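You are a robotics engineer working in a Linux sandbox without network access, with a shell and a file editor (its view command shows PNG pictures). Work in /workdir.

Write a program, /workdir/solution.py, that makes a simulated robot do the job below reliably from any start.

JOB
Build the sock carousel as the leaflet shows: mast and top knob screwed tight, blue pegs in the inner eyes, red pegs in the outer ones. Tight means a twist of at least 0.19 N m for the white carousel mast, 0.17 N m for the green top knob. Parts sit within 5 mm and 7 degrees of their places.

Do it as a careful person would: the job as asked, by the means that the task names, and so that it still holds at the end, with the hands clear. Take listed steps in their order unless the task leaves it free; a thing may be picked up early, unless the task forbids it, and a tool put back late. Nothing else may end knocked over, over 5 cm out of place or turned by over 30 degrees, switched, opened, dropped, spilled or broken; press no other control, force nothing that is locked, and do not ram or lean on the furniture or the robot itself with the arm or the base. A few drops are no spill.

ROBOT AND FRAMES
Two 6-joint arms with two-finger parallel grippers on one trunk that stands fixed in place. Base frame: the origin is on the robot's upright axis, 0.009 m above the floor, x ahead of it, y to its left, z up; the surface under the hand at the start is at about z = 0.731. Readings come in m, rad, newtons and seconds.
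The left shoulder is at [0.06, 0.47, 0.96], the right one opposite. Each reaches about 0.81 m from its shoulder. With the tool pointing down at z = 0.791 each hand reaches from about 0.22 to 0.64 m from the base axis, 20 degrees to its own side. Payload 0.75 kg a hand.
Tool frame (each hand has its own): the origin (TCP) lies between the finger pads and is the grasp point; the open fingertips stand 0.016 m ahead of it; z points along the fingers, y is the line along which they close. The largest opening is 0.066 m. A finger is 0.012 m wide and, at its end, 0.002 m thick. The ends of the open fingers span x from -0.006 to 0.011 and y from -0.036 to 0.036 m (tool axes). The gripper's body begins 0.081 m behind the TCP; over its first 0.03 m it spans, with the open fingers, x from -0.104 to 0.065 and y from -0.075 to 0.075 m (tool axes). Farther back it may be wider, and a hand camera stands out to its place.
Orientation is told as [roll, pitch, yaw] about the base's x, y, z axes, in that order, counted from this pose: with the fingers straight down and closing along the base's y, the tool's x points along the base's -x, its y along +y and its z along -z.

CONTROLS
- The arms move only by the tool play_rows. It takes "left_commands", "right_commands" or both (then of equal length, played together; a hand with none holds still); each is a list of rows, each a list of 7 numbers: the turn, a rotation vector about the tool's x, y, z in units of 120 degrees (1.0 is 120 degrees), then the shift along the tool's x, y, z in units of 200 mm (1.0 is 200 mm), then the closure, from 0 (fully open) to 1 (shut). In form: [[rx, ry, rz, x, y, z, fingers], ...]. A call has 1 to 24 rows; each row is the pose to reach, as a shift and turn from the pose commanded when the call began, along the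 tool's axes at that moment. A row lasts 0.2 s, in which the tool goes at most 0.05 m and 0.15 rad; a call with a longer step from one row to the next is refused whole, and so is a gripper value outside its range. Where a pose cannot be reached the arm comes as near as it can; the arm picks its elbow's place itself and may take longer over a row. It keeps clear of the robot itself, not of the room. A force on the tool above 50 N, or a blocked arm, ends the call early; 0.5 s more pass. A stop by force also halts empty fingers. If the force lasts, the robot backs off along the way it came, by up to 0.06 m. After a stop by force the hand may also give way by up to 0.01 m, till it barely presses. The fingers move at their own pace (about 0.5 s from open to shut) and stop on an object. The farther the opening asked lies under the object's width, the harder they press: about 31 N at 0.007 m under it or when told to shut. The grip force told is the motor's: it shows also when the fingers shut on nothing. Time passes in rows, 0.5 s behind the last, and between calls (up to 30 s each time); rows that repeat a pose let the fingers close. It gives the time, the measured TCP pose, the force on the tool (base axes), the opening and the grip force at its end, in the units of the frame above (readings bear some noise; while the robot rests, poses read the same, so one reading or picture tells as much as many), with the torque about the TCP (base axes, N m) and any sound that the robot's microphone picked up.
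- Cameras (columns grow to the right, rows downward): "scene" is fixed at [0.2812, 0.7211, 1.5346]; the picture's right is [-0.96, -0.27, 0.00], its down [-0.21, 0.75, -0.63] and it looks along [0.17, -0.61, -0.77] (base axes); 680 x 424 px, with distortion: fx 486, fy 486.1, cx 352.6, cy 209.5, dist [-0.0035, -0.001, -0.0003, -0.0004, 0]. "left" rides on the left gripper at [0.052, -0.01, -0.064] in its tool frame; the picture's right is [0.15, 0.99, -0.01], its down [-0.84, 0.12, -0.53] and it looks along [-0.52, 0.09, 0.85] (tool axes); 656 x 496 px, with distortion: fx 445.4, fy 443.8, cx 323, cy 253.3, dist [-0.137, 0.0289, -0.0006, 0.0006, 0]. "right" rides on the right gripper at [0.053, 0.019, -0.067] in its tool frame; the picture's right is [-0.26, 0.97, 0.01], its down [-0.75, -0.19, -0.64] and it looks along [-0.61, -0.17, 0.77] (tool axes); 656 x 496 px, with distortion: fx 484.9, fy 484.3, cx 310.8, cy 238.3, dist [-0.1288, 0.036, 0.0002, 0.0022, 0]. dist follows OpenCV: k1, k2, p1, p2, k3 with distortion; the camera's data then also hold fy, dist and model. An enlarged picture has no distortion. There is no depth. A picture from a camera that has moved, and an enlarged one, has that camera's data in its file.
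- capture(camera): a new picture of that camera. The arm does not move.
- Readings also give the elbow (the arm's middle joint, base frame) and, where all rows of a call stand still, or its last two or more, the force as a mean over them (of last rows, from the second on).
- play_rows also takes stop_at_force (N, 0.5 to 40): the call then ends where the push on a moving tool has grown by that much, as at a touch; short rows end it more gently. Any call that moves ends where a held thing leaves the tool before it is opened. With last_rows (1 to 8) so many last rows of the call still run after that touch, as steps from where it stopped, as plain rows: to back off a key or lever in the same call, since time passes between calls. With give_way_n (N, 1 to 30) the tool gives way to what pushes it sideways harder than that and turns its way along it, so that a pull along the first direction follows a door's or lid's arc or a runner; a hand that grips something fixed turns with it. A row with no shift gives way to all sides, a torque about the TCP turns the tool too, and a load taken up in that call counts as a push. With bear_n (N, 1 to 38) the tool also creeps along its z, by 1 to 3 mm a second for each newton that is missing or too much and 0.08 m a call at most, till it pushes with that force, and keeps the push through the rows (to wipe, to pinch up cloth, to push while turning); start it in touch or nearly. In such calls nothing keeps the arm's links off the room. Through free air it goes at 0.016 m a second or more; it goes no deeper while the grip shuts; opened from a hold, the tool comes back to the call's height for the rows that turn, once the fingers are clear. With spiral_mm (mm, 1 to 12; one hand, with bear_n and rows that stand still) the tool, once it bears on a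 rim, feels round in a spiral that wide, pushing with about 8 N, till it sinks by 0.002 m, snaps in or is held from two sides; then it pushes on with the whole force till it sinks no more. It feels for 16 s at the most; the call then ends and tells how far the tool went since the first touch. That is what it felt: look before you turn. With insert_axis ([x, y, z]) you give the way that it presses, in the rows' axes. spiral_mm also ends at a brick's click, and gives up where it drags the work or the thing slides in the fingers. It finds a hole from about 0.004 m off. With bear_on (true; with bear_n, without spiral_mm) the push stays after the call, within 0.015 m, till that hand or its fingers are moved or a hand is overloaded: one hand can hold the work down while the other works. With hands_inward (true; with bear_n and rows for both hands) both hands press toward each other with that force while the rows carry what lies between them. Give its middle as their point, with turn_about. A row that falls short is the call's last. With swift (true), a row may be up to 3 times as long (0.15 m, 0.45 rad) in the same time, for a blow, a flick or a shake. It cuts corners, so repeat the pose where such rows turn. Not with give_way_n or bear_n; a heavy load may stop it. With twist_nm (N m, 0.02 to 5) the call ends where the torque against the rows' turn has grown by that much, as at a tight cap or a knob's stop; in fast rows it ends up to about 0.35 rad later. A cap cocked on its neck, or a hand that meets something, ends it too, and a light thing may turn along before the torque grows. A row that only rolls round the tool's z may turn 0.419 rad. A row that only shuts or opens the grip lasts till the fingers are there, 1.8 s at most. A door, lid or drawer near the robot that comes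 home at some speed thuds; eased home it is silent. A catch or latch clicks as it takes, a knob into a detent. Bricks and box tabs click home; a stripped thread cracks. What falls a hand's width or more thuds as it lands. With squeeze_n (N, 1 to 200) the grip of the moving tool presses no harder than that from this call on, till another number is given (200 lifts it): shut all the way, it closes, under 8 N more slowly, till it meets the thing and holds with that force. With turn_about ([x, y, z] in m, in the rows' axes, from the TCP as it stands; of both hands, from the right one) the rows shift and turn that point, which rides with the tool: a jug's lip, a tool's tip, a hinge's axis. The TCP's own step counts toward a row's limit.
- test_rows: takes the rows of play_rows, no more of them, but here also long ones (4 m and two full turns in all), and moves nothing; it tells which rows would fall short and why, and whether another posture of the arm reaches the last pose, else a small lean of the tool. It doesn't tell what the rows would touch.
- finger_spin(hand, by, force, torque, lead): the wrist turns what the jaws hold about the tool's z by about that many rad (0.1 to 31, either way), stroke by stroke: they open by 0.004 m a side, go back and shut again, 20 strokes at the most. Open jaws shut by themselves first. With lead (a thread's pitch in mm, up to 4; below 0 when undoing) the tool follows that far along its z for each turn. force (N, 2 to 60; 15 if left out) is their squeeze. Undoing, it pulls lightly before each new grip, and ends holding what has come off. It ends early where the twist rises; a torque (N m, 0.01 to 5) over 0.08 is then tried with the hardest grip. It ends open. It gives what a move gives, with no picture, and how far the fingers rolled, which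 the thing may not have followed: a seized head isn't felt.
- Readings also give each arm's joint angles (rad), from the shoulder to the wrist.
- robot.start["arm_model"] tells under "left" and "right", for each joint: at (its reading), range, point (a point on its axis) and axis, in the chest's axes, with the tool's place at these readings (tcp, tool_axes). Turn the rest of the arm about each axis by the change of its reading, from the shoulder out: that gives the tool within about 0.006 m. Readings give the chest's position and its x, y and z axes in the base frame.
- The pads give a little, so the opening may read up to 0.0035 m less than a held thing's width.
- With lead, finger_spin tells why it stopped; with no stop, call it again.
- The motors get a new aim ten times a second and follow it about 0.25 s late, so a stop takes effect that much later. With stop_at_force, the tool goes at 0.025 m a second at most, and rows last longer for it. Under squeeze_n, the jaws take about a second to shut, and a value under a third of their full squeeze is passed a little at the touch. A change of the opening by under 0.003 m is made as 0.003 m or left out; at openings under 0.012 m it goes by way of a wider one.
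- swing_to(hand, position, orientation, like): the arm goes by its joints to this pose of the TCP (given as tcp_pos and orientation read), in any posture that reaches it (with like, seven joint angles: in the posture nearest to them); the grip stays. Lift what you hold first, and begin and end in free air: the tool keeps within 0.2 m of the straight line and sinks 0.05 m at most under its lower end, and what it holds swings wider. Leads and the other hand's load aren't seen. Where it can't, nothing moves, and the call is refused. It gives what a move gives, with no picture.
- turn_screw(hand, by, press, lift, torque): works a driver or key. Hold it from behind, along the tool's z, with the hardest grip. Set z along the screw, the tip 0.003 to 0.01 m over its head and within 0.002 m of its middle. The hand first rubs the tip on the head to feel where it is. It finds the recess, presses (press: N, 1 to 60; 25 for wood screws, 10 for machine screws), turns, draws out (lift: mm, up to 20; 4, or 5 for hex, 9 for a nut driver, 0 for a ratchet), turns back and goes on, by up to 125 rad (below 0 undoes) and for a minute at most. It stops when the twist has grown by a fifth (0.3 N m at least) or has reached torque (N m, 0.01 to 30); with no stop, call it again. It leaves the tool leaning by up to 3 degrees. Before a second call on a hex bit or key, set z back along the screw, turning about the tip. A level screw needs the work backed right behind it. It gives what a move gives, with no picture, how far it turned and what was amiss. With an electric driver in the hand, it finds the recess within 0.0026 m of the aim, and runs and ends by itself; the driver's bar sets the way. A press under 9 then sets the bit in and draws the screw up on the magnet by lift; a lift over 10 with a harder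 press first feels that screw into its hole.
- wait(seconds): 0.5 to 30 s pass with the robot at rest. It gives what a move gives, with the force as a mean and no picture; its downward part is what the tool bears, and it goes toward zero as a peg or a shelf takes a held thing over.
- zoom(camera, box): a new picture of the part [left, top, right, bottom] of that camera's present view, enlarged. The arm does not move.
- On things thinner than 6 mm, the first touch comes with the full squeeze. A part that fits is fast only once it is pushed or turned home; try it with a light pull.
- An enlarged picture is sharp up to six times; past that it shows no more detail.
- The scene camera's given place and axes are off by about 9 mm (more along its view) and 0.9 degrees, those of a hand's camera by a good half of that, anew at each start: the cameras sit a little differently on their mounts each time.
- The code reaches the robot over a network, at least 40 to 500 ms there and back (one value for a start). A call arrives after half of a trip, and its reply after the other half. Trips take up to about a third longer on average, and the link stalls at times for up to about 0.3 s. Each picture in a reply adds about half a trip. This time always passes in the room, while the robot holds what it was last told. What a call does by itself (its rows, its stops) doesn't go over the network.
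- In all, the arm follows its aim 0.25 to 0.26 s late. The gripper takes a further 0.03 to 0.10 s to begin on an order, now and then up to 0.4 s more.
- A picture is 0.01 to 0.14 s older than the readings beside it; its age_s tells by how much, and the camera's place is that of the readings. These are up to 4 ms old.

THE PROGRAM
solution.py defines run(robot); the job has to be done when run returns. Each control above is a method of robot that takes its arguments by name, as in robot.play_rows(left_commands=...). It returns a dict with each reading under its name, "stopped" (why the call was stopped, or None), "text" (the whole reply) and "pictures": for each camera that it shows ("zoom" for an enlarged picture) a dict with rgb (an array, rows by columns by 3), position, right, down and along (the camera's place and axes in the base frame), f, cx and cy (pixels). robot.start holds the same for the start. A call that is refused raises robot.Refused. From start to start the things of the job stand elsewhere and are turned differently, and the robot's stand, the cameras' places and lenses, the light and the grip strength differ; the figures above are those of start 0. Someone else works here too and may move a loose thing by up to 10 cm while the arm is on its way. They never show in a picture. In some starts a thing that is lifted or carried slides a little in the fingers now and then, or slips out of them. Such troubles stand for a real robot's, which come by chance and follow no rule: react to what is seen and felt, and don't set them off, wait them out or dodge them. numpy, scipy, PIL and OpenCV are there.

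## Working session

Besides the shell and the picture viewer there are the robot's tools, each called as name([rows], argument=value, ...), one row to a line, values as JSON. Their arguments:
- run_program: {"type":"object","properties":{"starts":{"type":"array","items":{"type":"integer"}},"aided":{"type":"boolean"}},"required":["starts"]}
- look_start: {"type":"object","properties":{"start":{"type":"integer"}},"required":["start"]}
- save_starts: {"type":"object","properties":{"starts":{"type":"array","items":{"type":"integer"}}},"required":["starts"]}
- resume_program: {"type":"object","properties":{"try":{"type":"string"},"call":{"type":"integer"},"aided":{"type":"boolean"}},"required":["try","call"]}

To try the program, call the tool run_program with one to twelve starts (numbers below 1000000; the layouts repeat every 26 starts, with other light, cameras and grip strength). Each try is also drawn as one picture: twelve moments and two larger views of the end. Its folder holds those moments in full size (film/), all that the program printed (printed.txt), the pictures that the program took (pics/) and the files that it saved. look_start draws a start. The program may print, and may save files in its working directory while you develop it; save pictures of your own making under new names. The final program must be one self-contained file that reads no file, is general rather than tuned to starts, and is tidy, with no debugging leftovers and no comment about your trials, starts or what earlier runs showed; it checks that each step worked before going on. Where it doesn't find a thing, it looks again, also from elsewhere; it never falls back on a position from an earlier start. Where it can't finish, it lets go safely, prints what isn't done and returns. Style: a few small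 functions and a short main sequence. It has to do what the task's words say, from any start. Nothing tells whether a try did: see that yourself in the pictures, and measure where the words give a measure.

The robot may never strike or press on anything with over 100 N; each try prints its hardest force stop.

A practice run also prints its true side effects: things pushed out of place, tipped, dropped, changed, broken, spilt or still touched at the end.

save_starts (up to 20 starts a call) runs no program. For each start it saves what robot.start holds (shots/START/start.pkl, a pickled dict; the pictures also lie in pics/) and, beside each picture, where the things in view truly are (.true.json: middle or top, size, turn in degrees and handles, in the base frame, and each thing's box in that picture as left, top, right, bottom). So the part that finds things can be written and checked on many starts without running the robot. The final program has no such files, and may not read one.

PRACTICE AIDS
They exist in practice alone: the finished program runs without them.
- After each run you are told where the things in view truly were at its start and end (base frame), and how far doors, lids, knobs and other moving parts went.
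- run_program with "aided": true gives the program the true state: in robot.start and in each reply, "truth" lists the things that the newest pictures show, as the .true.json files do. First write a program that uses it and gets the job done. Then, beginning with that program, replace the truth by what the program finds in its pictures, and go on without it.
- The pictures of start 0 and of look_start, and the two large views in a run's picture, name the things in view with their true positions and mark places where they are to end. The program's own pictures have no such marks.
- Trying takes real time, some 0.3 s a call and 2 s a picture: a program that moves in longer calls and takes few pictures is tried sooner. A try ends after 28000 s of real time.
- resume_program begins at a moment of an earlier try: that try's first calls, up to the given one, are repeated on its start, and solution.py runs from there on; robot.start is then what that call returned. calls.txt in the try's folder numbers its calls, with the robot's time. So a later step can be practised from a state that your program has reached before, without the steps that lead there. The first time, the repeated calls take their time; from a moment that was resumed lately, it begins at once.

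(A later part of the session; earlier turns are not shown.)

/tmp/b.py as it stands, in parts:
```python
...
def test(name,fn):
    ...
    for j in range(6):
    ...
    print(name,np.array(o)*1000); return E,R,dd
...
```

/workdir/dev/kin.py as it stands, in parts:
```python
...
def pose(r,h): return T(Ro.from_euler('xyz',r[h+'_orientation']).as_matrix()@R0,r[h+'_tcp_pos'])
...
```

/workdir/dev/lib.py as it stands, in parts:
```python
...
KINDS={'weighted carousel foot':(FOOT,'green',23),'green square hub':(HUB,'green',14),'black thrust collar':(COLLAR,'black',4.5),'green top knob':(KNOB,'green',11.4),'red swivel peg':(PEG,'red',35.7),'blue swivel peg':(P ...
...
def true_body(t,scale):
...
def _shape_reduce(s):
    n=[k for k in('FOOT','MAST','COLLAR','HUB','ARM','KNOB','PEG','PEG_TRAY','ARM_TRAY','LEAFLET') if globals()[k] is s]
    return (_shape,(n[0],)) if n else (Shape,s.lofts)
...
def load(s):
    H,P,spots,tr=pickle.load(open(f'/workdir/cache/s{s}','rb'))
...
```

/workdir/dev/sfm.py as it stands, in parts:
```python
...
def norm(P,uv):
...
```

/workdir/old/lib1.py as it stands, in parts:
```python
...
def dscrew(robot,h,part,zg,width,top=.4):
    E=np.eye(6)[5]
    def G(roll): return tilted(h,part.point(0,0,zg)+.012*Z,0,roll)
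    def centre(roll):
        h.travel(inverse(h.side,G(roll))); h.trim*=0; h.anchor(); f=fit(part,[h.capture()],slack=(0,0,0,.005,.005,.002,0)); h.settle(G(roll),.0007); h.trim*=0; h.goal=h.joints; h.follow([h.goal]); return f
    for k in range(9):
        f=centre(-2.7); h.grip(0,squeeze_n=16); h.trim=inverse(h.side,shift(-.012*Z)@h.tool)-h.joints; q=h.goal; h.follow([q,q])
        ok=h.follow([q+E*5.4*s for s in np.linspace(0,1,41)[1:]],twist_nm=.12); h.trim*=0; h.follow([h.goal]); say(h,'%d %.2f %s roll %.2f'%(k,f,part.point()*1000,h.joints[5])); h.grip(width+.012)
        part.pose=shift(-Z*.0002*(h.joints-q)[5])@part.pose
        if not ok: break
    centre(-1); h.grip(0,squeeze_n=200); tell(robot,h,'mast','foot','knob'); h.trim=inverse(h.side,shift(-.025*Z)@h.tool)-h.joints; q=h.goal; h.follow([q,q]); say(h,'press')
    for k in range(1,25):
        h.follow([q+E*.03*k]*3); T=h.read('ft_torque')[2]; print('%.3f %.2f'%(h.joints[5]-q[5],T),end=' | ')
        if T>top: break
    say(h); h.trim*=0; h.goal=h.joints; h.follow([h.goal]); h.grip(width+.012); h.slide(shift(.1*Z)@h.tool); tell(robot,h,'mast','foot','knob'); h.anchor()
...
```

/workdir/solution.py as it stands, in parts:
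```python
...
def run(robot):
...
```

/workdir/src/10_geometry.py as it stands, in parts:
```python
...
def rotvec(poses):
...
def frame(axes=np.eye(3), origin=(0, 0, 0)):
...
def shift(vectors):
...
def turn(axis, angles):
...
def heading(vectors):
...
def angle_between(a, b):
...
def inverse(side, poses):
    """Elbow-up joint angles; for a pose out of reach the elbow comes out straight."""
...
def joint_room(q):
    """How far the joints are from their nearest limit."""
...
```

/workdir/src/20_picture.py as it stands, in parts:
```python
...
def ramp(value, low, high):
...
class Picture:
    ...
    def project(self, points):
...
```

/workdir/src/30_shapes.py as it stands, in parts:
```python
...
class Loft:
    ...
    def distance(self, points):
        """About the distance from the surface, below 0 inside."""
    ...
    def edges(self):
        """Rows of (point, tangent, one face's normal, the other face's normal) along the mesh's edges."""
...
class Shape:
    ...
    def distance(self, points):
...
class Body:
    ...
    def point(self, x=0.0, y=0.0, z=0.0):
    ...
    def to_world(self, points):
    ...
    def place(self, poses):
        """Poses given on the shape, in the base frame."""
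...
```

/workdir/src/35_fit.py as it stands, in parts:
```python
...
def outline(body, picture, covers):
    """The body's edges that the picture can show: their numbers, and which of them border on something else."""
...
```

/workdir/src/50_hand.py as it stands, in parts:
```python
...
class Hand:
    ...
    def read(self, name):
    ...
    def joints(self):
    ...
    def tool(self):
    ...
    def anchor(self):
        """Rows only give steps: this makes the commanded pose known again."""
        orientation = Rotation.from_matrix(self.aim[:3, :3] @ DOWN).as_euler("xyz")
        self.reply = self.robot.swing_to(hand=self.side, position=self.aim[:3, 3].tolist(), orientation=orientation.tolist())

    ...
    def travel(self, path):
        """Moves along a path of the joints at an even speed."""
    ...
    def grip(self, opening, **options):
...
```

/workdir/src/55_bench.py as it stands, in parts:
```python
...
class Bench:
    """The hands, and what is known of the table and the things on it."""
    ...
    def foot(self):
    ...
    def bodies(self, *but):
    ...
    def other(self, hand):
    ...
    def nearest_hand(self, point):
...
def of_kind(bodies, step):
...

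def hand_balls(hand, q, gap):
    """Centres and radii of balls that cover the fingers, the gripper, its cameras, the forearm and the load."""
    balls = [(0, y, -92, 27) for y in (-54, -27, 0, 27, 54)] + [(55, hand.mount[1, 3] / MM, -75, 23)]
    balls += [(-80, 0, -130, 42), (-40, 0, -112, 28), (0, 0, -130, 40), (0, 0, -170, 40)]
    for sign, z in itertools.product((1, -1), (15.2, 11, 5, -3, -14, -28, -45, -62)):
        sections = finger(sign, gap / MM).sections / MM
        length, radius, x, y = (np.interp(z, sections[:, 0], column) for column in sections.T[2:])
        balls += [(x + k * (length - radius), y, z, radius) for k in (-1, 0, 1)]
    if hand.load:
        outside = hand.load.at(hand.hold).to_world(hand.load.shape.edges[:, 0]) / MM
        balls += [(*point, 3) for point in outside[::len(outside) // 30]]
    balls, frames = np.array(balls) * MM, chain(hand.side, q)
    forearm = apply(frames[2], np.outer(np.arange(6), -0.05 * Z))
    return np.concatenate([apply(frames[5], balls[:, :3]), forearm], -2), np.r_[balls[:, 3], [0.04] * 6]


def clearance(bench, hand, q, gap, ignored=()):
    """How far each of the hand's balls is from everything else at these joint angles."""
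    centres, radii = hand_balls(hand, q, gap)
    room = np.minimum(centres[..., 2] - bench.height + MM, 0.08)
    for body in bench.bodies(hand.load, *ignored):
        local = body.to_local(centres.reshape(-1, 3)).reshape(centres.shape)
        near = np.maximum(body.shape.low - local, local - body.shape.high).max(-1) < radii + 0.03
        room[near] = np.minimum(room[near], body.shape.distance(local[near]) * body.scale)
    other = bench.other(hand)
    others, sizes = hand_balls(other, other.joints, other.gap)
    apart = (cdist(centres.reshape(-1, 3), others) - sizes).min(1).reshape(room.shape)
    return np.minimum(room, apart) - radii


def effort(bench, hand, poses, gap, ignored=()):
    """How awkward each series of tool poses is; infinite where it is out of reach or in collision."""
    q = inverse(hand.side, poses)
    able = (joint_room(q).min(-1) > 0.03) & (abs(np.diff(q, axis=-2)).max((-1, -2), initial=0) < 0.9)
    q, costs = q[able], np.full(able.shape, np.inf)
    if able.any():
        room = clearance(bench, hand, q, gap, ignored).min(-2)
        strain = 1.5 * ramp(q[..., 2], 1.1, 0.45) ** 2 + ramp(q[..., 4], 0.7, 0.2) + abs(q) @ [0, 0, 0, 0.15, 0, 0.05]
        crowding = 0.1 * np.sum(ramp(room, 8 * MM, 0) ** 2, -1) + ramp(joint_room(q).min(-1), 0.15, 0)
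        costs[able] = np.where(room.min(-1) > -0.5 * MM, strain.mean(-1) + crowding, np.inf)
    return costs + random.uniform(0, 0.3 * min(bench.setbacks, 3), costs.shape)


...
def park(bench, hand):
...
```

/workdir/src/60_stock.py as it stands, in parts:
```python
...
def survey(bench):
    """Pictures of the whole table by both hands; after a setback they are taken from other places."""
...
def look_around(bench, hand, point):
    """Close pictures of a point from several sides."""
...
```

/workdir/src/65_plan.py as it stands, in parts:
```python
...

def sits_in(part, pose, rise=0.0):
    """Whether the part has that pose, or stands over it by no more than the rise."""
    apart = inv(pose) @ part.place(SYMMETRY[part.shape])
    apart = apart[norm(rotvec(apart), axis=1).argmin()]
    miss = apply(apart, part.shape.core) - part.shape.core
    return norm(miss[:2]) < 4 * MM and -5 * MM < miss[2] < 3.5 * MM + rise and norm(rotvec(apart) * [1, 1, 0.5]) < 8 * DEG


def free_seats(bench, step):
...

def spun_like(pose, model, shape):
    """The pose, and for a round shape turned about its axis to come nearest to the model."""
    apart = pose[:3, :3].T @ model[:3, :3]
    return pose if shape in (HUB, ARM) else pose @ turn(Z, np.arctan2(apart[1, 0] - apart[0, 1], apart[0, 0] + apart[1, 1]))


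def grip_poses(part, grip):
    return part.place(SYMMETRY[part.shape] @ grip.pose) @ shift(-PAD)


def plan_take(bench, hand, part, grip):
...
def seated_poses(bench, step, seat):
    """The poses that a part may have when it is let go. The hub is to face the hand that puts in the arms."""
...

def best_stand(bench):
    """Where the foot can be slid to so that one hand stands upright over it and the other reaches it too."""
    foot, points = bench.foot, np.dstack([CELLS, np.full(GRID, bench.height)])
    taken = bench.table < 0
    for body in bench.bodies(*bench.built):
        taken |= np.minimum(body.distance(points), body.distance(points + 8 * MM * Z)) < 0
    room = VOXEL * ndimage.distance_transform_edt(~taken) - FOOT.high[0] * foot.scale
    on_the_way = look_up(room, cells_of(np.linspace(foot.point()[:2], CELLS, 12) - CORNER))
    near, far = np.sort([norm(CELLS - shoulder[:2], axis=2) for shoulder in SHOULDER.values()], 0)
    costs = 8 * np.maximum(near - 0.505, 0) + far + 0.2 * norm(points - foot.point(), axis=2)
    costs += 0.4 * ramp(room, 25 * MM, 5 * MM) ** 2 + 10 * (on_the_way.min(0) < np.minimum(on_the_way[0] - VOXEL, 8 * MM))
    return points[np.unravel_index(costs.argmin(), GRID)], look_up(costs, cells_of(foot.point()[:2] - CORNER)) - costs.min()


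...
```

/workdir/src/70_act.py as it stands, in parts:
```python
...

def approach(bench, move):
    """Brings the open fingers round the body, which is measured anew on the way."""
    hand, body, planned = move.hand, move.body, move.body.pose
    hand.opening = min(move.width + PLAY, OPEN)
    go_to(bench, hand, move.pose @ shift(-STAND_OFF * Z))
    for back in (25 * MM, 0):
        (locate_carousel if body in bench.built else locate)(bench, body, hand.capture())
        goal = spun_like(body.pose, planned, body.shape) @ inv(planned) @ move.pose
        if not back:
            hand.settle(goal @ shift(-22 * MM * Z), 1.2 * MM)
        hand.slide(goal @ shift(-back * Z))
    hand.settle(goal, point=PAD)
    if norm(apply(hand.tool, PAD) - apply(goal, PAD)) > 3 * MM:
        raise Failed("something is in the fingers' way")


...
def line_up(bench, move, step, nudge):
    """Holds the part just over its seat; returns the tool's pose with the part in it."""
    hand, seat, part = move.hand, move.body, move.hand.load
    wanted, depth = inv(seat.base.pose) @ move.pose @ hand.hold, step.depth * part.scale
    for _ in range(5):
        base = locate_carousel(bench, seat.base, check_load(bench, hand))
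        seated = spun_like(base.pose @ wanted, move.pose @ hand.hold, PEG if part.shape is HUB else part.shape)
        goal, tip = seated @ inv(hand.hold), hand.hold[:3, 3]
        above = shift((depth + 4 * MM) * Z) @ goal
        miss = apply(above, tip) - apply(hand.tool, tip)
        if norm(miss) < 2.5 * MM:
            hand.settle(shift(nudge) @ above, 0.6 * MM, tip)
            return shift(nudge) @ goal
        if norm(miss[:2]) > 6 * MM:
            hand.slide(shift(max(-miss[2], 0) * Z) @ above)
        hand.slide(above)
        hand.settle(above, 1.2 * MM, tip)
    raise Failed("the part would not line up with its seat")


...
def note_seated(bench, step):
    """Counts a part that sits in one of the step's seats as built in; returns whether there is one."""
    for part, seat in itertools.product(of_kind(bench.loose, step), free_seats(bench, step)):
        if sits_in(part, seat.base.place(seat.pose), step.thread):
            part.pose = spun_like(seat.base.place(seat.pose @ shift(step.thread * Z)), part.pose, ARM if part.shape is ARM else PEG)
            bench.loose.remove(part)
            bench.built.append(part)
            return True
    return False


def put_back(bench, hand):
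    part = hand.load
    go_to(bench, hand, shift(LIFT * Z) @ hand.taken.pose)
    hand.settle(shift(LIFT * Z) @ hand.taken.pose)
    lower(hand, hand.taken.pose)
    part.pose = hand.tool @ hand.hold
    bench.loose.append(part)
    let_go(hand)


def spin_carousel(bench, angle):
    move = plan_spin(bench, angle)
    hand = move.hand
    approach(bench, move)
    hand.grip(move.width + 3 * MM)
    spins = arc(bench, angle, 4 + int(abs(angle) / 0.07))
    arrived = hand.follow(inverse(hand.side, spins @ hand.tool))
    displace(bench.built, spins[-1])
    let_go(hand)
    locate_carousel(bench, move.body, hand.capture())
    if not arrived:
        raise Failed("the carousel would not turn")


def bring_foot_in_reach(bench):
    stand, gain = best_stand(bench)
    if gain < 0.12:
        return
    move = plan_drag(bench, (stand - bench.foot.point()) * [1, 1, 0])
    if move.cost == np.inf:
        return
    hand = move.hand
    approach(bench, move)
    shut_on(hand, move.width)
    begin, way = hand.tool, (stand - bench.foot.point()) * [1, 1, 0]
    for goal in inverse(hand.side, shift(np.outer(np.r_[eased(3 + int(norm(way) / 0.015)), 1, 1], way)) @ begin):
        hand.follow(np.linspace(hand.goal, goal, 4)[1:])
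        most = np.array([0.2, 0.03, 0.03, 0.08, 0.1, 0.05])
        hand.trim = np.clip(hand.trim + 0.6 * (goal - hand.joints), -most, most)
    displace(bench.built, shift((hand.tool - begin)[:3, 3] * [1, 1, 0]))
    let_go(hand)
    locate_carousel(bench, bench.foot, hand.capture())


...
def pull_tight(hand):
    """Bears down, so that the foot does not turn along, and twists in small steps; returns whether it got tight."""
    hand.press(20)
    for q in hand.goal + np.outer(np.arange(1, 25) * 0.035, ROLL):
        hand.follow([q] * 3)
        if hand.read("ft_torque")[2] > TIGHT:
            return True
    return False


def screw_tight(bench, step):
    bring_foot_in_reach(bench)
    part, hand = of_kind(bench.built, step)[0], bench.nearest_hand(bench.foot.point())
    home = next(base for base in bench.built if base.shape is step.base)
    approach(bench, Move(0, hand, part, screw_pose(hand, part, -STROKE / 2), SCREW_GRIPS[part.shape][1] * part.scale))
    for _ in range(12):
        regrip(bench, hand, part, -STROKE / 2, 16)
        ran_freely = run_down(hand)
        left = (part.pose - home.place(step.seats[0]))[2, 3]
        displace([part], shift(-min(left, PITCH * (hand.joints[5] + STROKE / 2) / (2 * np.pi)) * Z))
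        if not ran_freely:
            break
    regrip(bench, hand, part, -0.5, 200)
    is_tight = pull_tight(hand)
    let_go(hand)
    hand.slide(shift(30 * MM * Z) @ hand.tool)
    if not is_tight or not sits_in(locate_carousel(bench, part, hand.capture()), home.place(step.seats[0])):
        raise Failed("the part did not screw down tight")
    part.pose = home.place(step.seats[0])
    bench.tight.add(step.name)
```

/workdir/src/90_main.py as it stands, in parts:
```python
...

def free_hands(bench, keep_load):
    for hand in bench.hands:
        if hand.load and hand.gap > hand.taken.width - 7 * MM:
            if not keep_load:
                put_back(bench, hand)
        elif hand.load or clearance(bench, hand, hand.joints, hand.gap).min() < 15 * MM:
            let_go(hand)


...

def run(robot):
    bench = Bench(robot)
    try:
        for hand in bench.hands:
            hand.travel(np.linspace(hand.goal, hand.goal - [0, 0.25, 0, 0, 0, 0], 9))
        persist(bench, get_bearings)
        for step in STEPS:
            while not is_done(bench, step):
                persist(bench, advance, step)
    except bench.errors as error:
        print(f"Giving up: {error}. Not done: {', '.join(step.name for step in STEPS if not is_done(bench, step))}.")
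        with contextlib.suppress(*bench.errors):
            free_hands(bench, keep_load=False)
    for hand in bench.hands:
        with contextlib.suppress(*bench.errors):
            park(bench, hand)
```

```bash
cd /workdir && cat > dev/mock.py <<'E'
"kinematic mock: python dev/mock.py STARTS"
import sys; sys.path[:0]=['/workdir/dev']
import lib; from lib import *
class Mock:
    class Refused(Exception): pass
    def __init__(s,n):
        s.start=pickle.load(open(f'/workdir/shots/{n}/start.pkl','rb')); s.r={k:v for k,v in s.start.items() if k!='pictures'}; s.r['stopped']=None; s.t=0; s.calls=0; s.pics=0
    def play_rows(s,**k):
        side='left' if 'left_commands' in k else 'right'; rows=k[side+'_commands']; row=np.array(rows[-1]); s.r=dict(s.r)
        T=frame(Rotation.from_euler('xyz',s.r[side+'_orientation']).as_matrix()@DOWN,s.r[side+'_tcp_pos'])@frame(rot(row[:3]*120*DEG),row[3:6]*.2)
        s.r[side+'_tcp_pos']=T[:3,3]; s.r[side+'_orientation']=Rotation.from_matrix(T[:3,:3]@DOWN).as_euler('xyz')
        if row[6]<1: s.r[side+'_finger_gap']=OPEN*(1-row[6])
        s.t+=.2*len(rows)+.8; s.calls+=1; return s.r
    def swing_to(s,**k): s.t+=1; s.calls+=1; return s.r
    def capture(s,camera): s.pics+=1; return s.start
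def shut(h,w,squeeze=0): h.grip(0); h.robot.r[h.side+'_finger_gap']=w
lib.shut_on=shut; lib.locate=lambda *a:None; lib.locate_carousel=lambda b,p,pic:p.at(p.pose); lib.pull_tight=lambda h:True; lib.take_stock=lambda b:None
_rd=lib.run_down
def rd(h):
    _rd(h); rd.n+=1; return rd.n%7!=0
rd.n=0; lib.run_down=rd
def insp(b,p): print('[look %d]'%len(list(look_around(b,b.nearest_hand(p.core),p.core))),end=' '); p.share=1
lib.inspect=insp
def radii(b): return '(%.0f %.0f)'%tuple(1000*norm((b.foot.point()-SHOULDER[s])[:2]) for s in SHOULDER)
def bearings(b):
    known,trays,T=pickle.load(open(f'/workdir/cache/k{N}','rb')); survey(b); b.fixtures+=known[:3]; b.built=[known[3]]; b.loose=known[4:]; b.table=T; b.height=known[3].point()[2]; print(N,radii(b),end=' '); MESS(b)
def MESS(b): pass
lib.get_bearings=bearings
_pw=lib.plan_with_spin
def pw(b,st):
    a,m=_pw(b,st)
    if st.shape is MAST: print(radii(b),end=' ')
    if m.cost<np.inf: g=inv(m.pose)@m.body.pose; print('%s%s:%s%.0f/%.1f'%('SPIN%.0f '%(a/DEG) if a else '',st.name.split()[1][0] if st.shape is not PEG else st.name[0],m.hand.side[0].upper(),np.arctan2(-g[0,2],-g[2,2])/DEG,m.cost),end=' ',flush=True)
    return a,m
lib.plan_with_spin=pw
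def main(n):
    global N; N=n
    R=Mock(N); t0=time.time(); run(R); print('| sim %.0f calls %d pics %d cpu %.0f'%(R.t,R.calls,R.pics,time.time()-t0))
if __name__=='__main__':
    for n in sys.argv[1:]: main(n)
E
export OMP_NUM_THREADS=1; (timeout 500 python dev/mock.py 0 2 > /tmp/o1 2>&1 &  timeout 500 python dev/mock.py 1 3 > /tmp/o2 2>&1; wait); cat /tmp/o1 /tmp/o2
```

```text
0 (559 693) Setback: something is in the fingers' way
Setback: something is in the fingers' way
Setback: something is in the fingers' way
Setback: something is in the fingers' way
(496 575) Setback: no such part lies where it can be taken
(496 575) Setback: no such part lies where it can be taken
Giving up: no such part lies where it can be taken. Not done: white mast, black collar, green hub, white arms, green knob, blue pegs, red pegs.
| sim 284 calls 170 pics 35 cpu 5
2 (673 757) Setback: something is in the fingers' way
Setback: something is in the fingers' way
Setback: something is in the fingers' way
Setback: something is in the fingers' way
Setback: something is in the fingers' way
Setback: something is in the fingers' way
Giving up: something is in the fingers' way. Not done: white mast, black collar, green hub, white arms, green knob, blue pegs, red pegs.
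| sim 286 calls 176 pics 36 cpu 3
1 (668 466) (668 466) m:R10/0.0 Setback: no such part lies where it can be taken
Setback: no such part lies where it can be taken
Setback: no such part lies where it can be taken
Setback: no such part lies where it can be taken
Setback: no such part lies where it can be taken
Setback: no such part lies where it can be taken
Giving up: no such part lies where it can be taken. Not done: black collar, green hub, white arms, green knob, blue pegs, red pegs.
| sim 406 calls 224 pics 41 cpu 3
3 (633 607) Setback: something is in the fingers' way
Setback: something is in the fingers' way
Setback: something is in the fingers' way
Setback: something is in the fingers' way
Setback: something is in the fingers' way
Setback: something is in the fingers' way
Giving up: something is in the fingers' way. Not done: white mast, black collar, green hub, white arms, green knob, blue pegs, red pegs.
| sim 283 calls 173 pics 36 cpu 5
```

```bash
cd /workdir && sed -i 's/^def shut(h/Hand.command=lambda s,q,step:forward(s.side,q-s.offsets)\ndef shut(h/' dev/mock.py && cat >> dev/lib.py <<'E'
def why(b,h,poses,gap,ign=()):
    "what limits a series of poses"
    q=inverse(h.side,poses); c,r=hand_balls(h,q,gap); o='jr %s'%joint_room(q)
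    for x in b.bodies(h.load,*ign):
        d=x.distance(c.reshape(-1,3)).reshape(c.shape[:-1])-r
        if d.min()<.002: o+=' %s:%.1f@%s'%(sname(x),d.min()*1000,tuple(map(int,np.unravel_index(d.argmin(),d.shape))))
    return o+' floor %.1f'%((c[...,2]-r-b.height).min()*1000)
def sname(x): return ([k for k in('FOOT','MAST','COLLAR','HUB','ARM','KNOB','PEG','PEG_TRAY','ARM_TRAY','LEAFLET','TRUNK') if globals()[k] is x.shape]+['?'])[0]
E
export OMP_NUM_THREADS=1; (timeout 500 python dev/mock.py 0 2 4 6 8 10 12 > /tmp/o1 2>&1 &  timeout 500 python dev/mock.py 1 3 5 7 9 11 > /tmp/o2 2>&1; wait); cat /tmp/o1 /tmp/o2 | uniq
```

```text
0 (559 693) (496 575) Setback: no such part lies where it can be taken
(496 575) Setback: no such part lies where it can be taken
Giving up: no such part lies where it can be taken. Not done: white mast, black collar, green hub, white arms, green knob, blue pegs, red pegs.
| sim 184 calls 84 pics 27 cpu 6
2 (673 757) (505 656) m:R60/2.1 c:L10/0.4 Setback: no seat is within reach
Setback: no seat is within reach
c:L10/0.6 Setback: no seat is within reach
Setback: no seat is within reach
c:L10/0.9 Setback: no seat is within reach
Setback: no seat is within reach
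Giving up: no seat is within reach. Not done: black collar, green hub, white arms, green knob, blue pegs, red pegs.
| sim 492 calls 250 pics 53 cpu 4
4 (545 679) [look 5] (504 572) m:R75/1.7 c:L10/0.5 Setback: no seat is within reach
Setback: no seat is within reach
c:L10/0.8 Setback: no seat is within reach
Setback: no seat is within reach
c:L10/1.2 Setback: no seat is within reach
Setback: no seat is within reach
Giving up: no seat is within reach. Not done: black collar, green hub, white arms, green knob, blue pegs, red pegs.
| sim 530 calls 260 pics 58 cpu 4
6 (602 648) [look 5] (505 634) m:R90/2.1 /workdir/src/50_hand.py:78: UserWarning: Gimbal lock detected. Setting third angle to zero since it is not possible to uniquely determine all angles.
  return self.play(aims, **options)
/workdir/src/55_bench.py:112: UserWarning: Gimbal lock detected. Setting third angle to zero since it is not possible to uniquely determine all angles.
  go(bench, hand, inverse(hand.side, pose))
/workdir/src/50_hand.py:119: UserWarning: Gimbal lock detected. Setting third angle to zero since it is not possible to uniquely determine all angles.
  self.play([self.aim], **options)
c:L18/0.5 Setback: no seat is within reach
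Setback: no seat is within reach
c:L10/0.9 Setback: no seat is within reach
Setback: no seat is within reach
c:L10/1.0 Setback: no seat is within reach
Setback: no seat is within reach
Giving up: no seat is within reach. Not done: black collar, green hub, white arms, green knob, blue pegs, red pegs.
| sim 512 calls 253 pics 58 cpu 4
8 (662 680) (505 606) m:R60/2.0 c:L10/0.5 Setback: no seat is within reach
Setback: no seat is within reach
c:L10/0.9 Setback: no seat is within reach
Setback: no seat is within reach
c:L10/1.3 Setback: no seat is within reach
Setback: no seat is within reach
Giving up: no seat is within reach. Not done: black collar, green hub, white arms, green knob, blue pegs, red pegs.
| sim 492 calls 248 pics 53 cpu 4
10 (522 648) (505 548) Setback: no such part lies where it can be taken
(505 548) Setback: no such part lies where it can be taken
Giving up: no such part lies where it can be taken. Not done: white mast, black collar, green hub, white arms, green knob, blue pegs, red pegs.
| sim 182 calls 82 pics 27 cpu 6
12 (727 605) [look 5] (606 505) m:R75/1.8 Setback: no such part lies where it can be taken
Setback: no such part lies where it can be taken
Giving up: no such part lies where it can be taken. Not done: black collar, green hub, white arms, green knob, blue pegs, red pegs.
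| sim 420 calls 195 pics 49 cpu 4
1 (668 466) (668 466) m:R10/0.0 Setback: no such part lies where it can be taken
Setback: no such part lies where it can be taken
Giving up: no such part lies where it can be taken. Not done: black collar, green hub, white arms, green knob, blue pegs, red pegs.
| sim 342 calls 158 pics 41 cpu 3
3 (633 607) [look 5] (504 624) m:R45/2.1 c:L10/0.3 Setback: no seat is within reach
Setback: no seat is within reach
c:L18/0.6 Setback: no seat is within reach
Setback: no seat is within reach
c:L10/0.7 Setback: no seat is within reach
Setback: no seat is within reach
Giving up: no seat is within reach. Not done: black collar, green hub, white arms, green knob, blue pegs, red pegs.
| sim 504 calls 252 pics 58 cpu 4
5 (614 587) (504 572) m:R18/0.2 c:L10/0.5 Setback: no seat is within reach
Setback: no seat is within reach
c:L10/0.9 Setback: no seat is within reach
Setback: no seat is within reach
c:L10/1.1 Setback: no seat is within reach
Setback: no seat is within reach
Giving up: no seat is within reach. Not done: black collar, green hub, white arms, green knob, blue pegs, red pegs.
| sim 476 calls 242 pics 53 cpu 4
7 (639 560) [look 5] (568 505) m:R75/2.8 Setback: no such part lies where it can be taken
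Setback: no such part lies where it can be taken
Giving up: no such part lies where it can be taken. Not done: black collar, green hub, white arms, green knob, blue pegs, red pegs.
| sim 413 calls 192 pics 49 cpu 5
9 (635 509) [look 5] (635 509) m:R75/2.3 Setback: no such part lies where it can be taken
Setback: no such part lies where it can be taken
Giving up: no such part lies where it can be taken. Not done: black collar, green hub, white arms, green knob, blue pegs, red pegs.
| sim 380 calls 170 pics 46 cpu 4
11 (599 645) (504 577) Setback: no such part lies where it can be taken
(504 577) Setback: no such part lies where it can be taken
Giving up: no such part lies where it can be taken. Not done: white mast, black collar, green hub, white arms, green knob, blue pegs, red pegs.
| sim 183 calls 83 pics 27 cpu 5
```

```bash
cd /workdir && python - <<'E'
s=open('src/55_bench.py').read()
s=s.replace("room = clearance(bench, hand, q, gap, ignored).min(-2)","room = clearance(bench, hand, q, gap, ignored, with_load=False).min(-2)")
s=s.replace("def clearance(bench, hand, q, gap, ignored=()):","def clearance(bench, hand, q, gap, ignored=(), with_load=True):").replace("centres, radii = hand_balls(hand, q, gap)","centres, radii = hand_balls(hand, q, gap, with_load)").replace("other.joints, other.gap)","other.joints, other.gap, with_load=False)").replace("def hand_balls(hand, q, gap):","def hand_balls(hand, q, gap, with_load):").replace("    if hand.load:\n        outside","    if hand.load and with_load:\n        outside")
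open('src/55_bench.py','w').write(s)
E
cat > /tmp/w.py <<'E'
import sys; sys.path[:0]=['/workdir/dev']
import mock; from mock import *
for n,k in ((0,0),(10,0),(1,1)):
    mock.N=n; b=Bench(Mock(n)); bearings(b); park(b,b.hands[1]); part=of_kind(b.loose,STEPS[k])[0]; h=b.nearest_hand(part.core); print(part.core)
    for g in GRIPS[part.shape][5:13:2]:
        m=plan_take(b,h,part,g); print(round(np.arcsin(g.pose[0,2])/DEG),m.cost,end=' ')
        P=grip_poses(part,g); P=P[np.argmin(abs(inverse(h.side,P)[:,[3,5]]).sum(1))]
        print(why(b,h,np.array([P@shift(-.06*Z),P,shift(.09*Z)@P]),g.width*part.scale+PLAY))
E
python /tmp/w.py
```

```text
0 (559 693) [ 0.48 -0.25  0.8 ]
10 0.02215901682729341 Traceback (most recent call last):
  File "/tmp/w.py", line 8, in <module>
    print(why(b,h,np.array([P@shift(-.06*Z),P,shift(.09*Z)@P]),g.width*part.scale+PLAY))
          ~~~^^^^^^^^^^^^^^^^^^^^^^^^^^^^^^^^^^^^^^^^^^^^^^^^^^^^^^^^^^^^^^^^^^^^^^^^^^
  File "/workdir/dev/lib.py", line 62, in why
    q=inverse(h.side,poses); c,r=hand_balls(h,q,gap); o='jr %s'%joint_room(q)
                                 ~~~~~~~~~~^^^^^^^^^
TypeError: hand_balls() missing 1 required positional argument: 'with_load'
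```

```bash
cd /workdir && sed -i 's/hand_balls(h,q,gap)/hand_balls(h,q,gap,False)/' dev/lib.py && cat >> /tmp/w.py <<'E'
        if k==1: b.built.append(of_kind(b.loose,STEPS[0])[0].at(b.foot.place(STEPS[0].seats[0])))
        seat=free_seats(b,STEPS[k])[0]; P=seated_poses(b,STEPS[k],seat)@inv(inv(P)@part.pose); P=P[np.argmin(abs(inverse(h.side,P)[:,[3,5]]).sum(1))]
        print('    put',why(b,h,np.array([shift((STEPS[k].depth+.035)*Z)@P,P]),g.width*part.scale+PLAY*.7))
E
python /tmp/w.py
```

```text
0 (559 693) [ 0.48 -0.25  0.8 ]
10 0.02215901682729341 jr [0.86 0.71 0.87] floor 129.1
    put jr [-0.22 -0.22] floor 147.4
25 0.4005996516609981 jr [0.45 0.31 0.59] floor 128.3
    put jr [-0.22 -0.22] floor 158.6
37 0.6822342534853034 jr [ 0.1  -0.02  0.27] floor 127.9
    put jr [0.26 0.29] floor 161.4
-75 inf jr [-1.   -1.   -0.89] PEG_TRAY:-39.4@(0, 6) MAST:-38.7@(1, 60) floor -31.7
    put jr [ 0.02 -0.1 ] PEG_TRAY:-1.9@(1, 6) PEG:-7.5@(1, 59) floor -24.3
10 (522 648) [ 0.43 -0.31  0.8 ]
10 0.030254059268372616 jr [0.83 0.65 0.94] floor 133.8
    put jr [-0.22 -0.22] floor 166.8
25 0.41767009954561857 jr [0.46 0.28 0.59] floor 133.0
    put jr [0.19 0.35] floor 173.9
37 0.6720633906197828 jr [ 0.13 -0.04  0.29] floor 132.6
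    put jr [0.55 0.49] floor 173.5
-75 inf jr [-0.99 -0.99 -0.89] PEG_TRAY:-40.2@(0, 6) MAST:-42.5@(2, 62) floor -48.9
    put jr [0.14 0.03] TRUNK:-2.5@(1, 59) floor -14.5
1 (668 466) [0.56 0.05 0.74]
-25 2.2237986521790747 jr [-0.22 -0.23 -0.22] ARM:-5.7@(1, 46) ARM:-0.2@(1, 25) floor 7.3
    put jr [-0.22 -0.22] MAST:-13.1@(1, 6) floor 147.9
0 inf jr [-0.22 -0.22 -0.22] floor 4.1
    put jr [-0.22 -0.22] floor 161.0
18 inf jr [ 0.19 -0.01  0.1 ] ARM_TRAY:2.0@(1, 36) floor 3.1
    put jr [-0.22 -0.22] floor 176.2
31 0.8062182015478654 jr [0.37 0.18 0.34] ARM_TRAY:1.4@(1, 36) ARM:-4.3@(1, 5) floor 2.4
    put jr [-0.22  0.34] floor 181.8
```

```bash
cd /workdir && python - <<'E'
s=open('src/55_bench.py').read()
s=s.replace("ignored, with_load=False).min(-2)","ignored, planning=True).min(-2)").replace("ignored=(), with_load=True):\n    \"\"\"How far each of the hand's balls is from everything else at these joint angles.\"\"\"",'''ignored=(), planning=False):
    """How far each of the hand's balls is from everything else. Plans leave out its load, and an idle other hand."""''').replace("hand_balls(hand, q, gap, with_load)\n    room","hand_balls(hand, q, gap, not planning)\n    room")
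s=s.replace('''    others, sizes = hand_balls(other, other.joints, other.gap, with_load=False)
    apart = (cdist(centres.reshape(-1, 3), others) - sizes).min(1).reshape(room.shape)
    return np.minimum(room, apart) - radii
''','''    if other.load or not planning:
        others, sizes = hand_balls(other, other.joints, other.gap, with_load=False)
        room = np.minimum(room, (cdist(centres.reshape(-1, 3), others) - sizes).min(1).reshape(room.shape))
    return room - radii
''')
open('src/55_bench.py','w').write(s)
s=open('src/65_plan.py').read()
s=s.replace("costs = 8 * np.maximum(near - 0.505, 0) + far + 0.2 * norm(points - foot.point(), axis=2)","costs = (np.maximum(near - 0.49, 0) / 0.04) ** 2 + (np.maximum(far - 0.57, 0) / 0.07) ** 2 + norm(points - foot.point(), axis=2)").replace("costs += 0.4 * ramp(room, 25 * MM, 5 * MM) ** 2 + 10 *","costs += 2 * ramp(room, 25 * MM, 5 * MM) ** 2 + 100 *")
open('src/65_plan.py','w').write(s)
E
sed -i 's/if gain < 0.12/if gain < 0.6/' src/70_act.py; sed -i 's/^import lib; /import warnings; warnings.simplefilter("ignore")\nimport lib; /' dev/mock.py
export OMP_NUM_THREADS=1; (timeout 500 python dev/mock.py 0 2 4 6 8 10 12 > /tmp/o1 2>&1 &  timeout 500 python dev/mock.py 1 3 5 7 9 11 > /tmp/o2 2>&1; wait); cat /tmp/o1 /tmp/o2 | uniq
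```

```text
0 (559 693) (493 577) m:R10/0.2 c:L10/0.5 h:L10/0.3 Setback: the part did not stay in its seat
h:L10/0.7 Setback: the part did not stay in its seat
h:L25/1.1 a:L10/0.6 a:L10/0.6 a:L10/0.7 a:L-0/1.0 k:R18/0.5 b:R10/0.4 b:R10/0.7 b:R31/1.1 b:R45/1.6 r:R10/0.5 r:R37/1.3 r:R45/1.4 r:R10/2.0 | sim 1188 calls 605 pics 157 cpu 17
2 (673 757) (517 639) m:R31/0.5 c:L10/0.4 h:L10/0.4 Setback: the part did not stay in its seat
h:L18/0.9 Setback: the part did not stay in its seat
h:L10/1.2 Setback: the part did not stay in its seat
h:L-0/1.6 Setback: the part did not stay in its seat
h:L18/1.1 Setback: the part did not stay in its seat
h:L25/1.6 Setback: the part did not stay in its seat
Giving up: the part did not stay in its seat. Not done: green hub, white arms, green knob, blue pegs, red pegs.
| sim 613 calls 322 pics 86 cpu 5
4 (545 679) [look 5] (495 584) m:R75/1.8 c:L10/0.5 h:L10/0.2 Setback: the part did not stay in its seat
h:L10/0.8 Setback: the part did not stay in its seat
h:L25/0.9 Setback: the part did not stay in its seat
h:L18/0.8 Setback: the part did not stay in its seat
h:R25/0.8 Setback: the part did not stay in its seat
h:L10/0.9 Setback: the part did not stay in its seat
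Giving up: the part did not stay in its seat. Not done: green hub, white arms, green knob, blue pegs, red pegs.
| sim 657 calls 334 pics 91 cpu 6
6 (602 648) [look 5] (515 615) m:R90/2.1 c:L18/0.5 h:L10/0.2 Setback: the part did not stay in its seat
h:L10/0.6 Setback: the part did not stay in its seat
h:L25/1.0 Setback: the part did not stay in its seat
h:L10/0.9 Setback: the part did not stay in its seat
h:L18/0.8 Setback: the part did not stay in its seat
h:L18/0.9 Setback: the part did not stay in its seat
Giving up: the part did not stay in its seat. Not done: green hub, white arms, green knob, blue pegs, red pegs.
| sim 633 calls 326 pics 91 cpu 6
8 (662 680) (505 606) m:R18/0.3 c:L10/0.5 h:L10/0.2 Setback: the part did not stay in its seat
h:L10/0.8 Setback: the part did not stay in its seat
h:L10/0.7 Setback: the part did not stay in its seat
h:L25/1.0 Setback: the part did not stay in its seat
h:L10/1.0 a:L10/0.6 a:L10/0.7 a:L10/0.8 a:L0/1.0 k:R25/0.6 b:R18/0.7 b:R18/1.0 b:R37/1.3 b:R37/1.3 r:R10/0.5 r:R45/1.8 r:R10/2.0 r:R45/2.1 | sim 1256 calls 642 pics 169 cpu 16
10 (522 648) (490 575) m:R18/0.2 c:L-0/0.9 h:R18/1.1 Setback: the part did not stay in its seat
h:L10/1.8 Setback: the part did not stay in its seat
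h:L10/1.8 a:L10/0.5 a:L10/0.6 a:L10/0.7 a:L-0/1.0 k:L10/0.2 b:R10/0.4 b:R10/0.5 b:R37/1.0 b:R37/1.1 [look 5] r:R10/0.4 r:L37/1.1 r:R60/1.7 r:R10/2.1 | sim 1260 calls 630 pics 162 cpu 16
12 (727 605) [look 5] (607 500) m:R75/1.8 c:L25/0.9 h:R10/0.5 Setback: the part did not stay in its seat
h:R10/0.8 a:L31/1.1 a:L25/1.6 SPIN-45 a:L31/2.2 a:L25/1.7 k:L25/0.7 b:R10/0.4 b:R10/0.5 b:R10/0.6 b:R25/0.8 r:R10/0.4 r:R10/0.5 r:R37/1.1 r:R10/2.1 | sim 1214 calls 611 pics 159 cpu 16
1 (668 466) (594 495) m:R10/0.0 c:L31/1.0 h:L25/1.5 Setback: the part did not stay in its seat
h:R10/2.4 Setback: the part did not stay in its seat
h:R-0/2.6 Setback: the part did not stay in its seat
h:R10/2.6 Setback: the part did not stay in its seat
h:R18/2.5 Setback: the part did not stay in its seat
h:R10/2.8 a:L31/0.9 a:L18/1.4 a:L45/3.5 SPIN-45 a:L31/2.0 k:R10/0.2 b:R10/0.4 b:R10/0.5 b:R10/0.5 b:R25/0.8 r:R10/0.5 r:R10/0.5 r:R37/1.1 r:R10/2.2 | sim 1320 calls 675 pics 178 cpu 17
3 (633 607) [look 5] (504 620) m:R45/2.1 c:L10/0.3 h:L10/0.6 Setback: the part did not stay in its seat
h:L10/1.4 Setback: the part did not stay in its seat
h:L10/1.7 Setback: the part did not stay in its seat
h:L18/1.7 Setback: the part did not stay in its seat
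h:L-0/1.5 Setback: the part did not stay in its seat
Giving up: the part did not stay in its seat. Not done: green hub, white arms, green knob, blue pegs, red pegs.
| sim 628 calls 325 pics 91 cpu 6
5 (614 587) (498 581) m:R18/0.2 c:L10/0.5 h:L10/0.8 Setback: the part did not stay in its seat
h:L10/1.6 Setback: the part did not stay in its seat
h:L18/1.9 Setback: the part did not stay in its seat
h:L-0/2.0 Setback: the part did not stay in its seat
h:L10/1.9 Setback: the part did not stay in its seat
Giving up: the part did not stay in its seat. Not done: green hub, white arms, green knob, blue pegs, red pegs.
| sim 605 calls 316 pics 86 cpu 6
7 (639 560) [look 5] (577 493) m:R75/2.7 c:L18/0.7 h:L18/1.4 Setback: the part did not stay in its seat
h:R10/2.4 a:L25/0.9 a:L18/1.4 a:L45/2.0 a:L45/3.0 k:R10/0.2 b:R10/0.4 b:R18/0.7 b:R10/0.7 b:R25/0.8 r:R10/0.4 r:R31/0.9 r:R31/1.0 r:R10/2.0 | sim 1193 calls 606 pics 156 cpu 16
9 (635 509) [look 5] (575 490) m:R75/2.3 c:L18/0.7 h:L18/0.5 Setback: the part did not stay in its seat
h:R-0/0.7 a:L25/0.9 a:R25/1.1 a:L37/1.8 a:L25/2.1 k:R10/0.1 b:R10/0.5 b:R10/0.6 b:R10/0.6 b:R18/0.7 r:R10/0.5 r:R18/0.8 r:R25/0.9 r:R10/2.1 | sim 1195 calls 593 pics 156 cpu 16
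11 (599 645) (497 585) m:R18/0.2 c:L10/0.4 h:L10/1.1 Setback: the part did not stay in its seat
h:L10/2.4 Setback: the part did not stay in its seat
h:L18/2.5 Setback: the part did not stay in its seat
h:L18/2.6 Setback: the part did not stay in its seat
h:L-0/2.8 Setback: the part did not stay in its seat
h:L10/2.3 Setback: the part did not stay in its seat
Giving up: the part did not stay in its seat. Not done: green hub, white arms, green knob, blue pegs, red pegs.
| sim 594 calls 318 pics 86 cpu 5
```

```bash
cd /workdir && python - <<'E'
s=open('src/65_plan.py').read()
a=s.index('def spun_like'); b=s.index('def grip_poses')
s=s[:a]+s[b:]
s=s.replace('''def sits_in(part, pose, rise=0.0):''','''def spun_like(pose, model, keyed):
    """The pose; unless it is keyed, turned about its axis to come nearest to the model."""
    apart = pose[:3, :3].T @ model[:3, :3]
    return pose if keyed else pose @ turn(Z, np.arctan2(apart[1, 0] - apart[0, 1], apart[0, 0] + apart[1, 1]))


def sits_in(part, pose, rise=0.0):''').replace('''    return norm(miss[:2]) < 4 * MM and -5 * MM < miss[2] < 3.5 * MM + rise and norm(rotvec(apart) * [1, 1, 0.5]) < 8 * DEG''','''    askew = norm(rotvec(apart)) if part.shape is ARM else angle_between(apart[:3, 2], Z)
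    return norm(miss[:2]) < 4 * MM and -5 * MM < miss[2] < 3.5 * MM + rise and askew < 7 * DEG''')
open('src/65_plan.py','w').write(s)
s=open('src/70_act.py').read()
s=s.replace("planned, body.shape)","planned, keyed=body.shape in (HUB, ARM))").replace("PEG if part.shape is HUB else part.shape)","keyed=part.shape is ARM)").replace("ARM if part.shape is ARM else PEG)","keyed=part.shape is ARM)")
open('src/70_act.py','w').write(s)
s=open('src/50_hand.py').read()
s=s.replace('''        orientation = Rotation.from_matrix(self.aim[:3, :3] @ DOWN).as_euler("xyz")
''','''        axes = self.aim[:3, :3] @ DOWN
        orientation = np.array([np.arctan2(axes[2, 1], axes[2, 2]), -np.arcsin(np.clip(axes[2, 0], -1, 1)), heading(axes[:, 0])])
''')
open('src/50_hand.py','w').write(s)
E
sed -i "s/'ARM_TRAY','LEAFLET') if/'ARM_TRAY','LEAFLET','TRUNK') if/" dev/lib.py
cat > dev/tracer.py <<'E'
"development wrapper: logs to log.txt, overlays to fits/, checkpoints to ck/ ; resume via RESUME file lookup by time"
import os,sys,time,pickle,glob,traceback
SRC=os.environ.get('SRC')
import lib; from lib import *
F=open('log.txt','w'); os.makedirs('fits',exist_ok=True); os.makedirs('ck',exist_ok=True)
class S: n=0; t=0; truth=[]; bench=None; depth=0; t0=time.time()
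def log(*a): print('%4d %6.1f'%(S.n,S.t),' '*S.depth+' '.join(map(str,a)),file=F,flush=True)
class Proxy:
    def __init__(s,r): s._r=r; s.start=r.start; s.Refused=r.Refused
    def __getattr__(s,k):
        def f(**kw):
            S.n+=1
            try: r=getattr(s._r,k)(**kw)
            except s.Refused as e: log('REFUSED',k,str(e)[:300]); raise
            S.t=r.get('t',S.t)
            if k=='capture': S.truth=[t for t in r.get('truth',[]) if 'centre' in t]
            else:
                ex=' '.join(l for l in r['text'].split('\n') if not l.startswith(('left_','right_','chest','t:')))
                if r['stopped'] or 'heard' in ex or len(ex)>60: log('NOTE',k,r['stopped'],ex[:300])
            return r
        return f
def mm(v): return '('+' '.join('%.1f'%x for x in np.ravel(v)*1000)+')'
def dg(v): return '<'+' '.join('%.1f'%x for x in np.ravel(v)/DEG)+'>'
def wrapf(name,pre=None,post=None):
    f=getattr(lib,name)
    def g(*a,**k):
        x=pre(*a,**k) if pre else ''
        if x is not None: log(name,x)
        S.depth+=1
        try: r=f(*a,**k)
        except Failed as e:
            if not hasattr(e,'seen'): e.seen=1; log('FAILED in',name,e)
            raise
        finally: S.depth-=1
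        if post: log(name,'->',post(r,*a,**k))
        return r
    setattr(lib,name,g)
def terr(b):
    o=[true_body(t,b.scale) for t in S.truth if t['name'] in KINDS and KINDS[t['name']][:2]==(b.shape,b.colour)]
    if not o: return ''
    z=[v[2] for v in KINDS.values() if v[0] is b.shape][0]; x=(b.shape.low+b.shape.high)[0]/2/MM
    return 'err'+mm(min((b.point(x,0,z)-t.point(x,0,z) for t in o),key=norm))
_fit=lib.fit
def fit2(bodies,pics,others=(),*a,**k):
    p0=bodies[0].pose.copy(); c0=bodies[0].core; m=_fit(bodies,pics,others,*a,**k); b=bodies[0]
    if len(pics)==1 and sname(b)!='?':
        log('fit',sname(b),'x%d'%len(bodies) if len(bodies)>1 else '','%.2f'%m.share,mm(b.core-c0),dg(rotvec(b.pose@inv(p0))),terr(b))
        p=pics[0]; im=getattr(p,'im',None)
        if im is None: im=p.im=p.rgb[...,::-1].copy()
        for x in bodies:
            ch,bo=outline(x,p,[*bodies,*others,*p.covers])
            for u in p.project(x.to_world(x.shape.edges[ch[::2],0])): cv2.circle(im,tuple(np.round(u*16).astype(int).tolist()),12,(255,0,255) if len(bodies)==1 else (255,255,0),-1,cv2.LINE_AA,4)
        cv2.imwrite('fits/%04d.jpg'%S.n,im)
    return m
lib.fit=fit2
def mv(m):
    if m.cost==np.inf: return 'none'
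    return '%s cost %.1f at %s tilt %.0f q%s'%(m.hand.side,m.cost,mm(m.pose[:3,3]),angle_between(m.pose[:3,2],-Z)/DEG,inverse(m.hand.side,m.pose))
def hs(h): return 'F%s T%s gap %.1f'%(h.read('force'),h.read('ft_torque'),h.gap*1000)
def stock(b): return 'foot %s scale %.3f '%(mm(b.foot.point()),b.foot.scale)+' '.join('%s%s/%.0f/%.2f'%(sname(x),mm(x.core),angle_between(x.axis,Z)/DEG,x.share) for x in b.loose)
wrapf('approach',lambda b,m:sname(m.body)+' '+mv(m),lambda r,b,m:hs(m.hand))
wrapf('shut_on',lambda *a:None,lambda r,h,w,*a:'w %.1f '%(w*1000)+hs(h))
wrapf('line_up',lambda b,m,st,n:mv(m)+' nudge'+mm(n),lambda r,b,m,st,n:'off'+mm((m.hand.tool@m.hand.hold-r@m.hand.hold)[:3,3]))
wrapf('lower',lambda *a:None,lambda r,h,g:'left %.1f off%s %s '%(r*1000,mm((h.tool@h.hold-g@h.hold)[:3,3]),dg(rotvec(h.tool@inv(g))))+hs(h))
wrapf('run_down',lambda *a:None,lambda r,h:'%s roll %.2f '%(r,h.joints[5])+hs(h))
wrapf('pull_tight',lambda *a:None,lambda r,h:'%s roll %.2f '%(r,h.joints[5])+hs(h))
wrapf('best_stand',lambda *a:None,lambda r,b:'%s -> %s gain %.2f'%(mm(b.foot.point()),mm(r[0]),r[1]))
wrapf('inspect',lambda b,p:sname(p)+mm(p.core),lambda r,b,p:mm(p.core)+str(p.axis)+terr(p))
for n in('get_bearings','take_stock'): wrapf(n,None,lambda r,b:stock(b))
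for n in('put_back','free_hands','spin_carousel','screw_tight','put_on','hand_over'):
    if hasattr(lib,n): wrapf(n)
Bench.__getstate__=lambda s:{k:v for k,v in s.__dict__.items() if k!='errors'}
def ck(b,*a,**k):
    pickle.dump(b,open('ck/%.1f.pkl'%S.t,'wb')); return 'CKPT '+(a[-1].name if a and isinstance(a[-1],Step) else '')+' real %.0f'%(time.time()-S.t0)
wrapf('advance',ck)
_survey=lib.survey
def survey2(b):
    P=_survey(b)
    if b.built: pickle.dump((b,P),open('survey%04d.pkl'%S.n,'wb'))
    return P
lib.survey=survey2
def run(robot,resume=None,upto=None):
    R=Proxy(robot); S.t=robot.start['t']
    if upto:
        _d=lib.is_done; lib.is_done=lambda b,st:_d(b,st) or [s.name for s in STEPS].index(st.name)>=upto
    try:
        if S.t>0:
            b=pickle.load(open(min(glob.glob('/workdir/%s/ck/*'%resume),key=lambda f:abs(float(f.split('/')[-1][:-4])-S.t)),'rb')); b.errors=(Failed,robot.Refused)
            for h in b.hands: h.robot=R
            lib.Bench=lambda r:b; lib.get_bearings=lambda b:None; lib.raise_hands=lambda b:None
        lib.run(R)
    except Exception: log(traceback.format_exc()); print(traceback.format_exc()[-600:])
    log('END real %.0f'%(time.time()-S.t0))
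E
python - <<'E'
s=open('/workdir/src/90_main.py').read()
s=s.replace('''        for hand in bench.hands:
            hand.travel(np.linspace(hand.goal, hand.goal - [0, 0.25, 0, 0, 0, 0], 9))
''','''        raise_hands(bench)
''').replace('''def run(robot):''','''def raise_hands(bench):
    for hand in bench.hands:
        hand.travel(np.linspace(hand.goal, hand.goal - [0, 0.25, 0, 0, 0, 0], 9))


def run(robot):''')
open('/workdir/src/90_main.py','w').write(s)
E
cat > tools/dev.sh <<'E'
# tools/dev.sh "args of tracer.run"
cat > /workdir/solution.py <<EOF
import sys; sys.path[:0]=['/workdir/dev','/workdir/tools']
def run(robot):
    import tracer; tracer.run(robot,$1)
EOF
E
sh tools/dev.sh "upto=3"
export OMP_NUM_THREADS=1; (timeout 500 python dev/mock.py  2 4 6  > /tmp/o1 2>&1 &  timeout 500 python dev/mock.py 1 3 5  > /tmp/o2 2>&1; wait); cat /tmp/o1 /tmp/o2 | uniq; df -h /workdir | tail -1; du -sh runs
```

```text
2 (673 757) (517 639) m:R31/0.5 c:L10/0.4 h:L10/0.4 a:L10/0.5 a:L10/0.8 a:L10/0.8 a:L10/1.3 k:R37/0.8 b:R18/0.8 b:R37/1.2 b:R45/1.4 SPIN-135 b:R25/1.9 r:R10/0.5 r:R60/2.1 r:R25/2.4 SPIN180 r:R10/1.7 | sim 1200 calls 602 pics 151 cpu 18
4 (545 679) [look 5] (495 584) m:R75/1.8 c:L10/0.5 h:L10/0.2 a:L10/0.5 a:L10/0.7 a:L10/0.7 a:L10/1.3 k:R18/0.5 b:R10/0.5 b:R18/0.8 b:L25/0.9 b:R37/1.2 r:R10/0.5 r:L31/1.0 r:R37/1.7 r:R18/1.9 | sim 1183 calls 582 pics 150 cpu 15
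6 (602 648) [look 5] (515 615) m:R90/2.1 c:L18/0.5 h:L10/0.2 a:L10/0.5 a:L10/0.7 a:L10/0.7 a:L10/1.3 k:R31/0.6 b:R18/0.7 b:R25/1.0 b:L25/1.2 b:R45/1.6 r:R25/0.9 r:R10/1.0 r:L45/2.1 r:R45/3.0 | sim 1187 calls 586 pics 150 cpu 15
1 (668 466) (594 495) m:R10/0.0 c:L31/1.0 h:L25/1.5 a:L31/0.9 a:L18/1.3 SPIN-90 a:L31/2.0 a:L18/1.4 k:R10/0.2 b:R10/0.4 b:R10/0.4 b:R18/0.7 b:R25/0.8 r:R10/0.5 r:R37/1.0 r:R25/1.3 r:R10/2.0 | sim 1153 calls 580 pics 148 cpu 16
3 (633 607) [look 5] (504 620) m:R45/2.1 c:L10/0.3 h:L10/0.6 a:L10/0.4 a:L10/0.6 a:L10/0.6 a:L10/1.3 k:R31/0.8 b:R18/0.6 b:R25/0.9 b:R37/1.3 b:R45/2.1 r:R25/0.8 r:R45/1.5 r:R10/1.9 SPIN-135 r:R10/1.5 | sim 1192 calls 587 pics 153 cpu 17
5 (614 587) (498 581) m:R18/0.2 c:L10/0.5 h:L10/0.8 a:L10/0.4 a:L10/0.6 a:L10/0.6 a:L10/1.2 k:R25/0.5 b:R10/0.5 b:R18/0.7 b:R37/1.1 b:R45/1.4 r:R10/0.6 r:R10/1.7 r:R60/2.1 r:R45/2.1 | sim 1129 calls 570 pics 145 cpu 14
/dev/vda        252G  3.2G   78G   4% /
1.3G	runs
```

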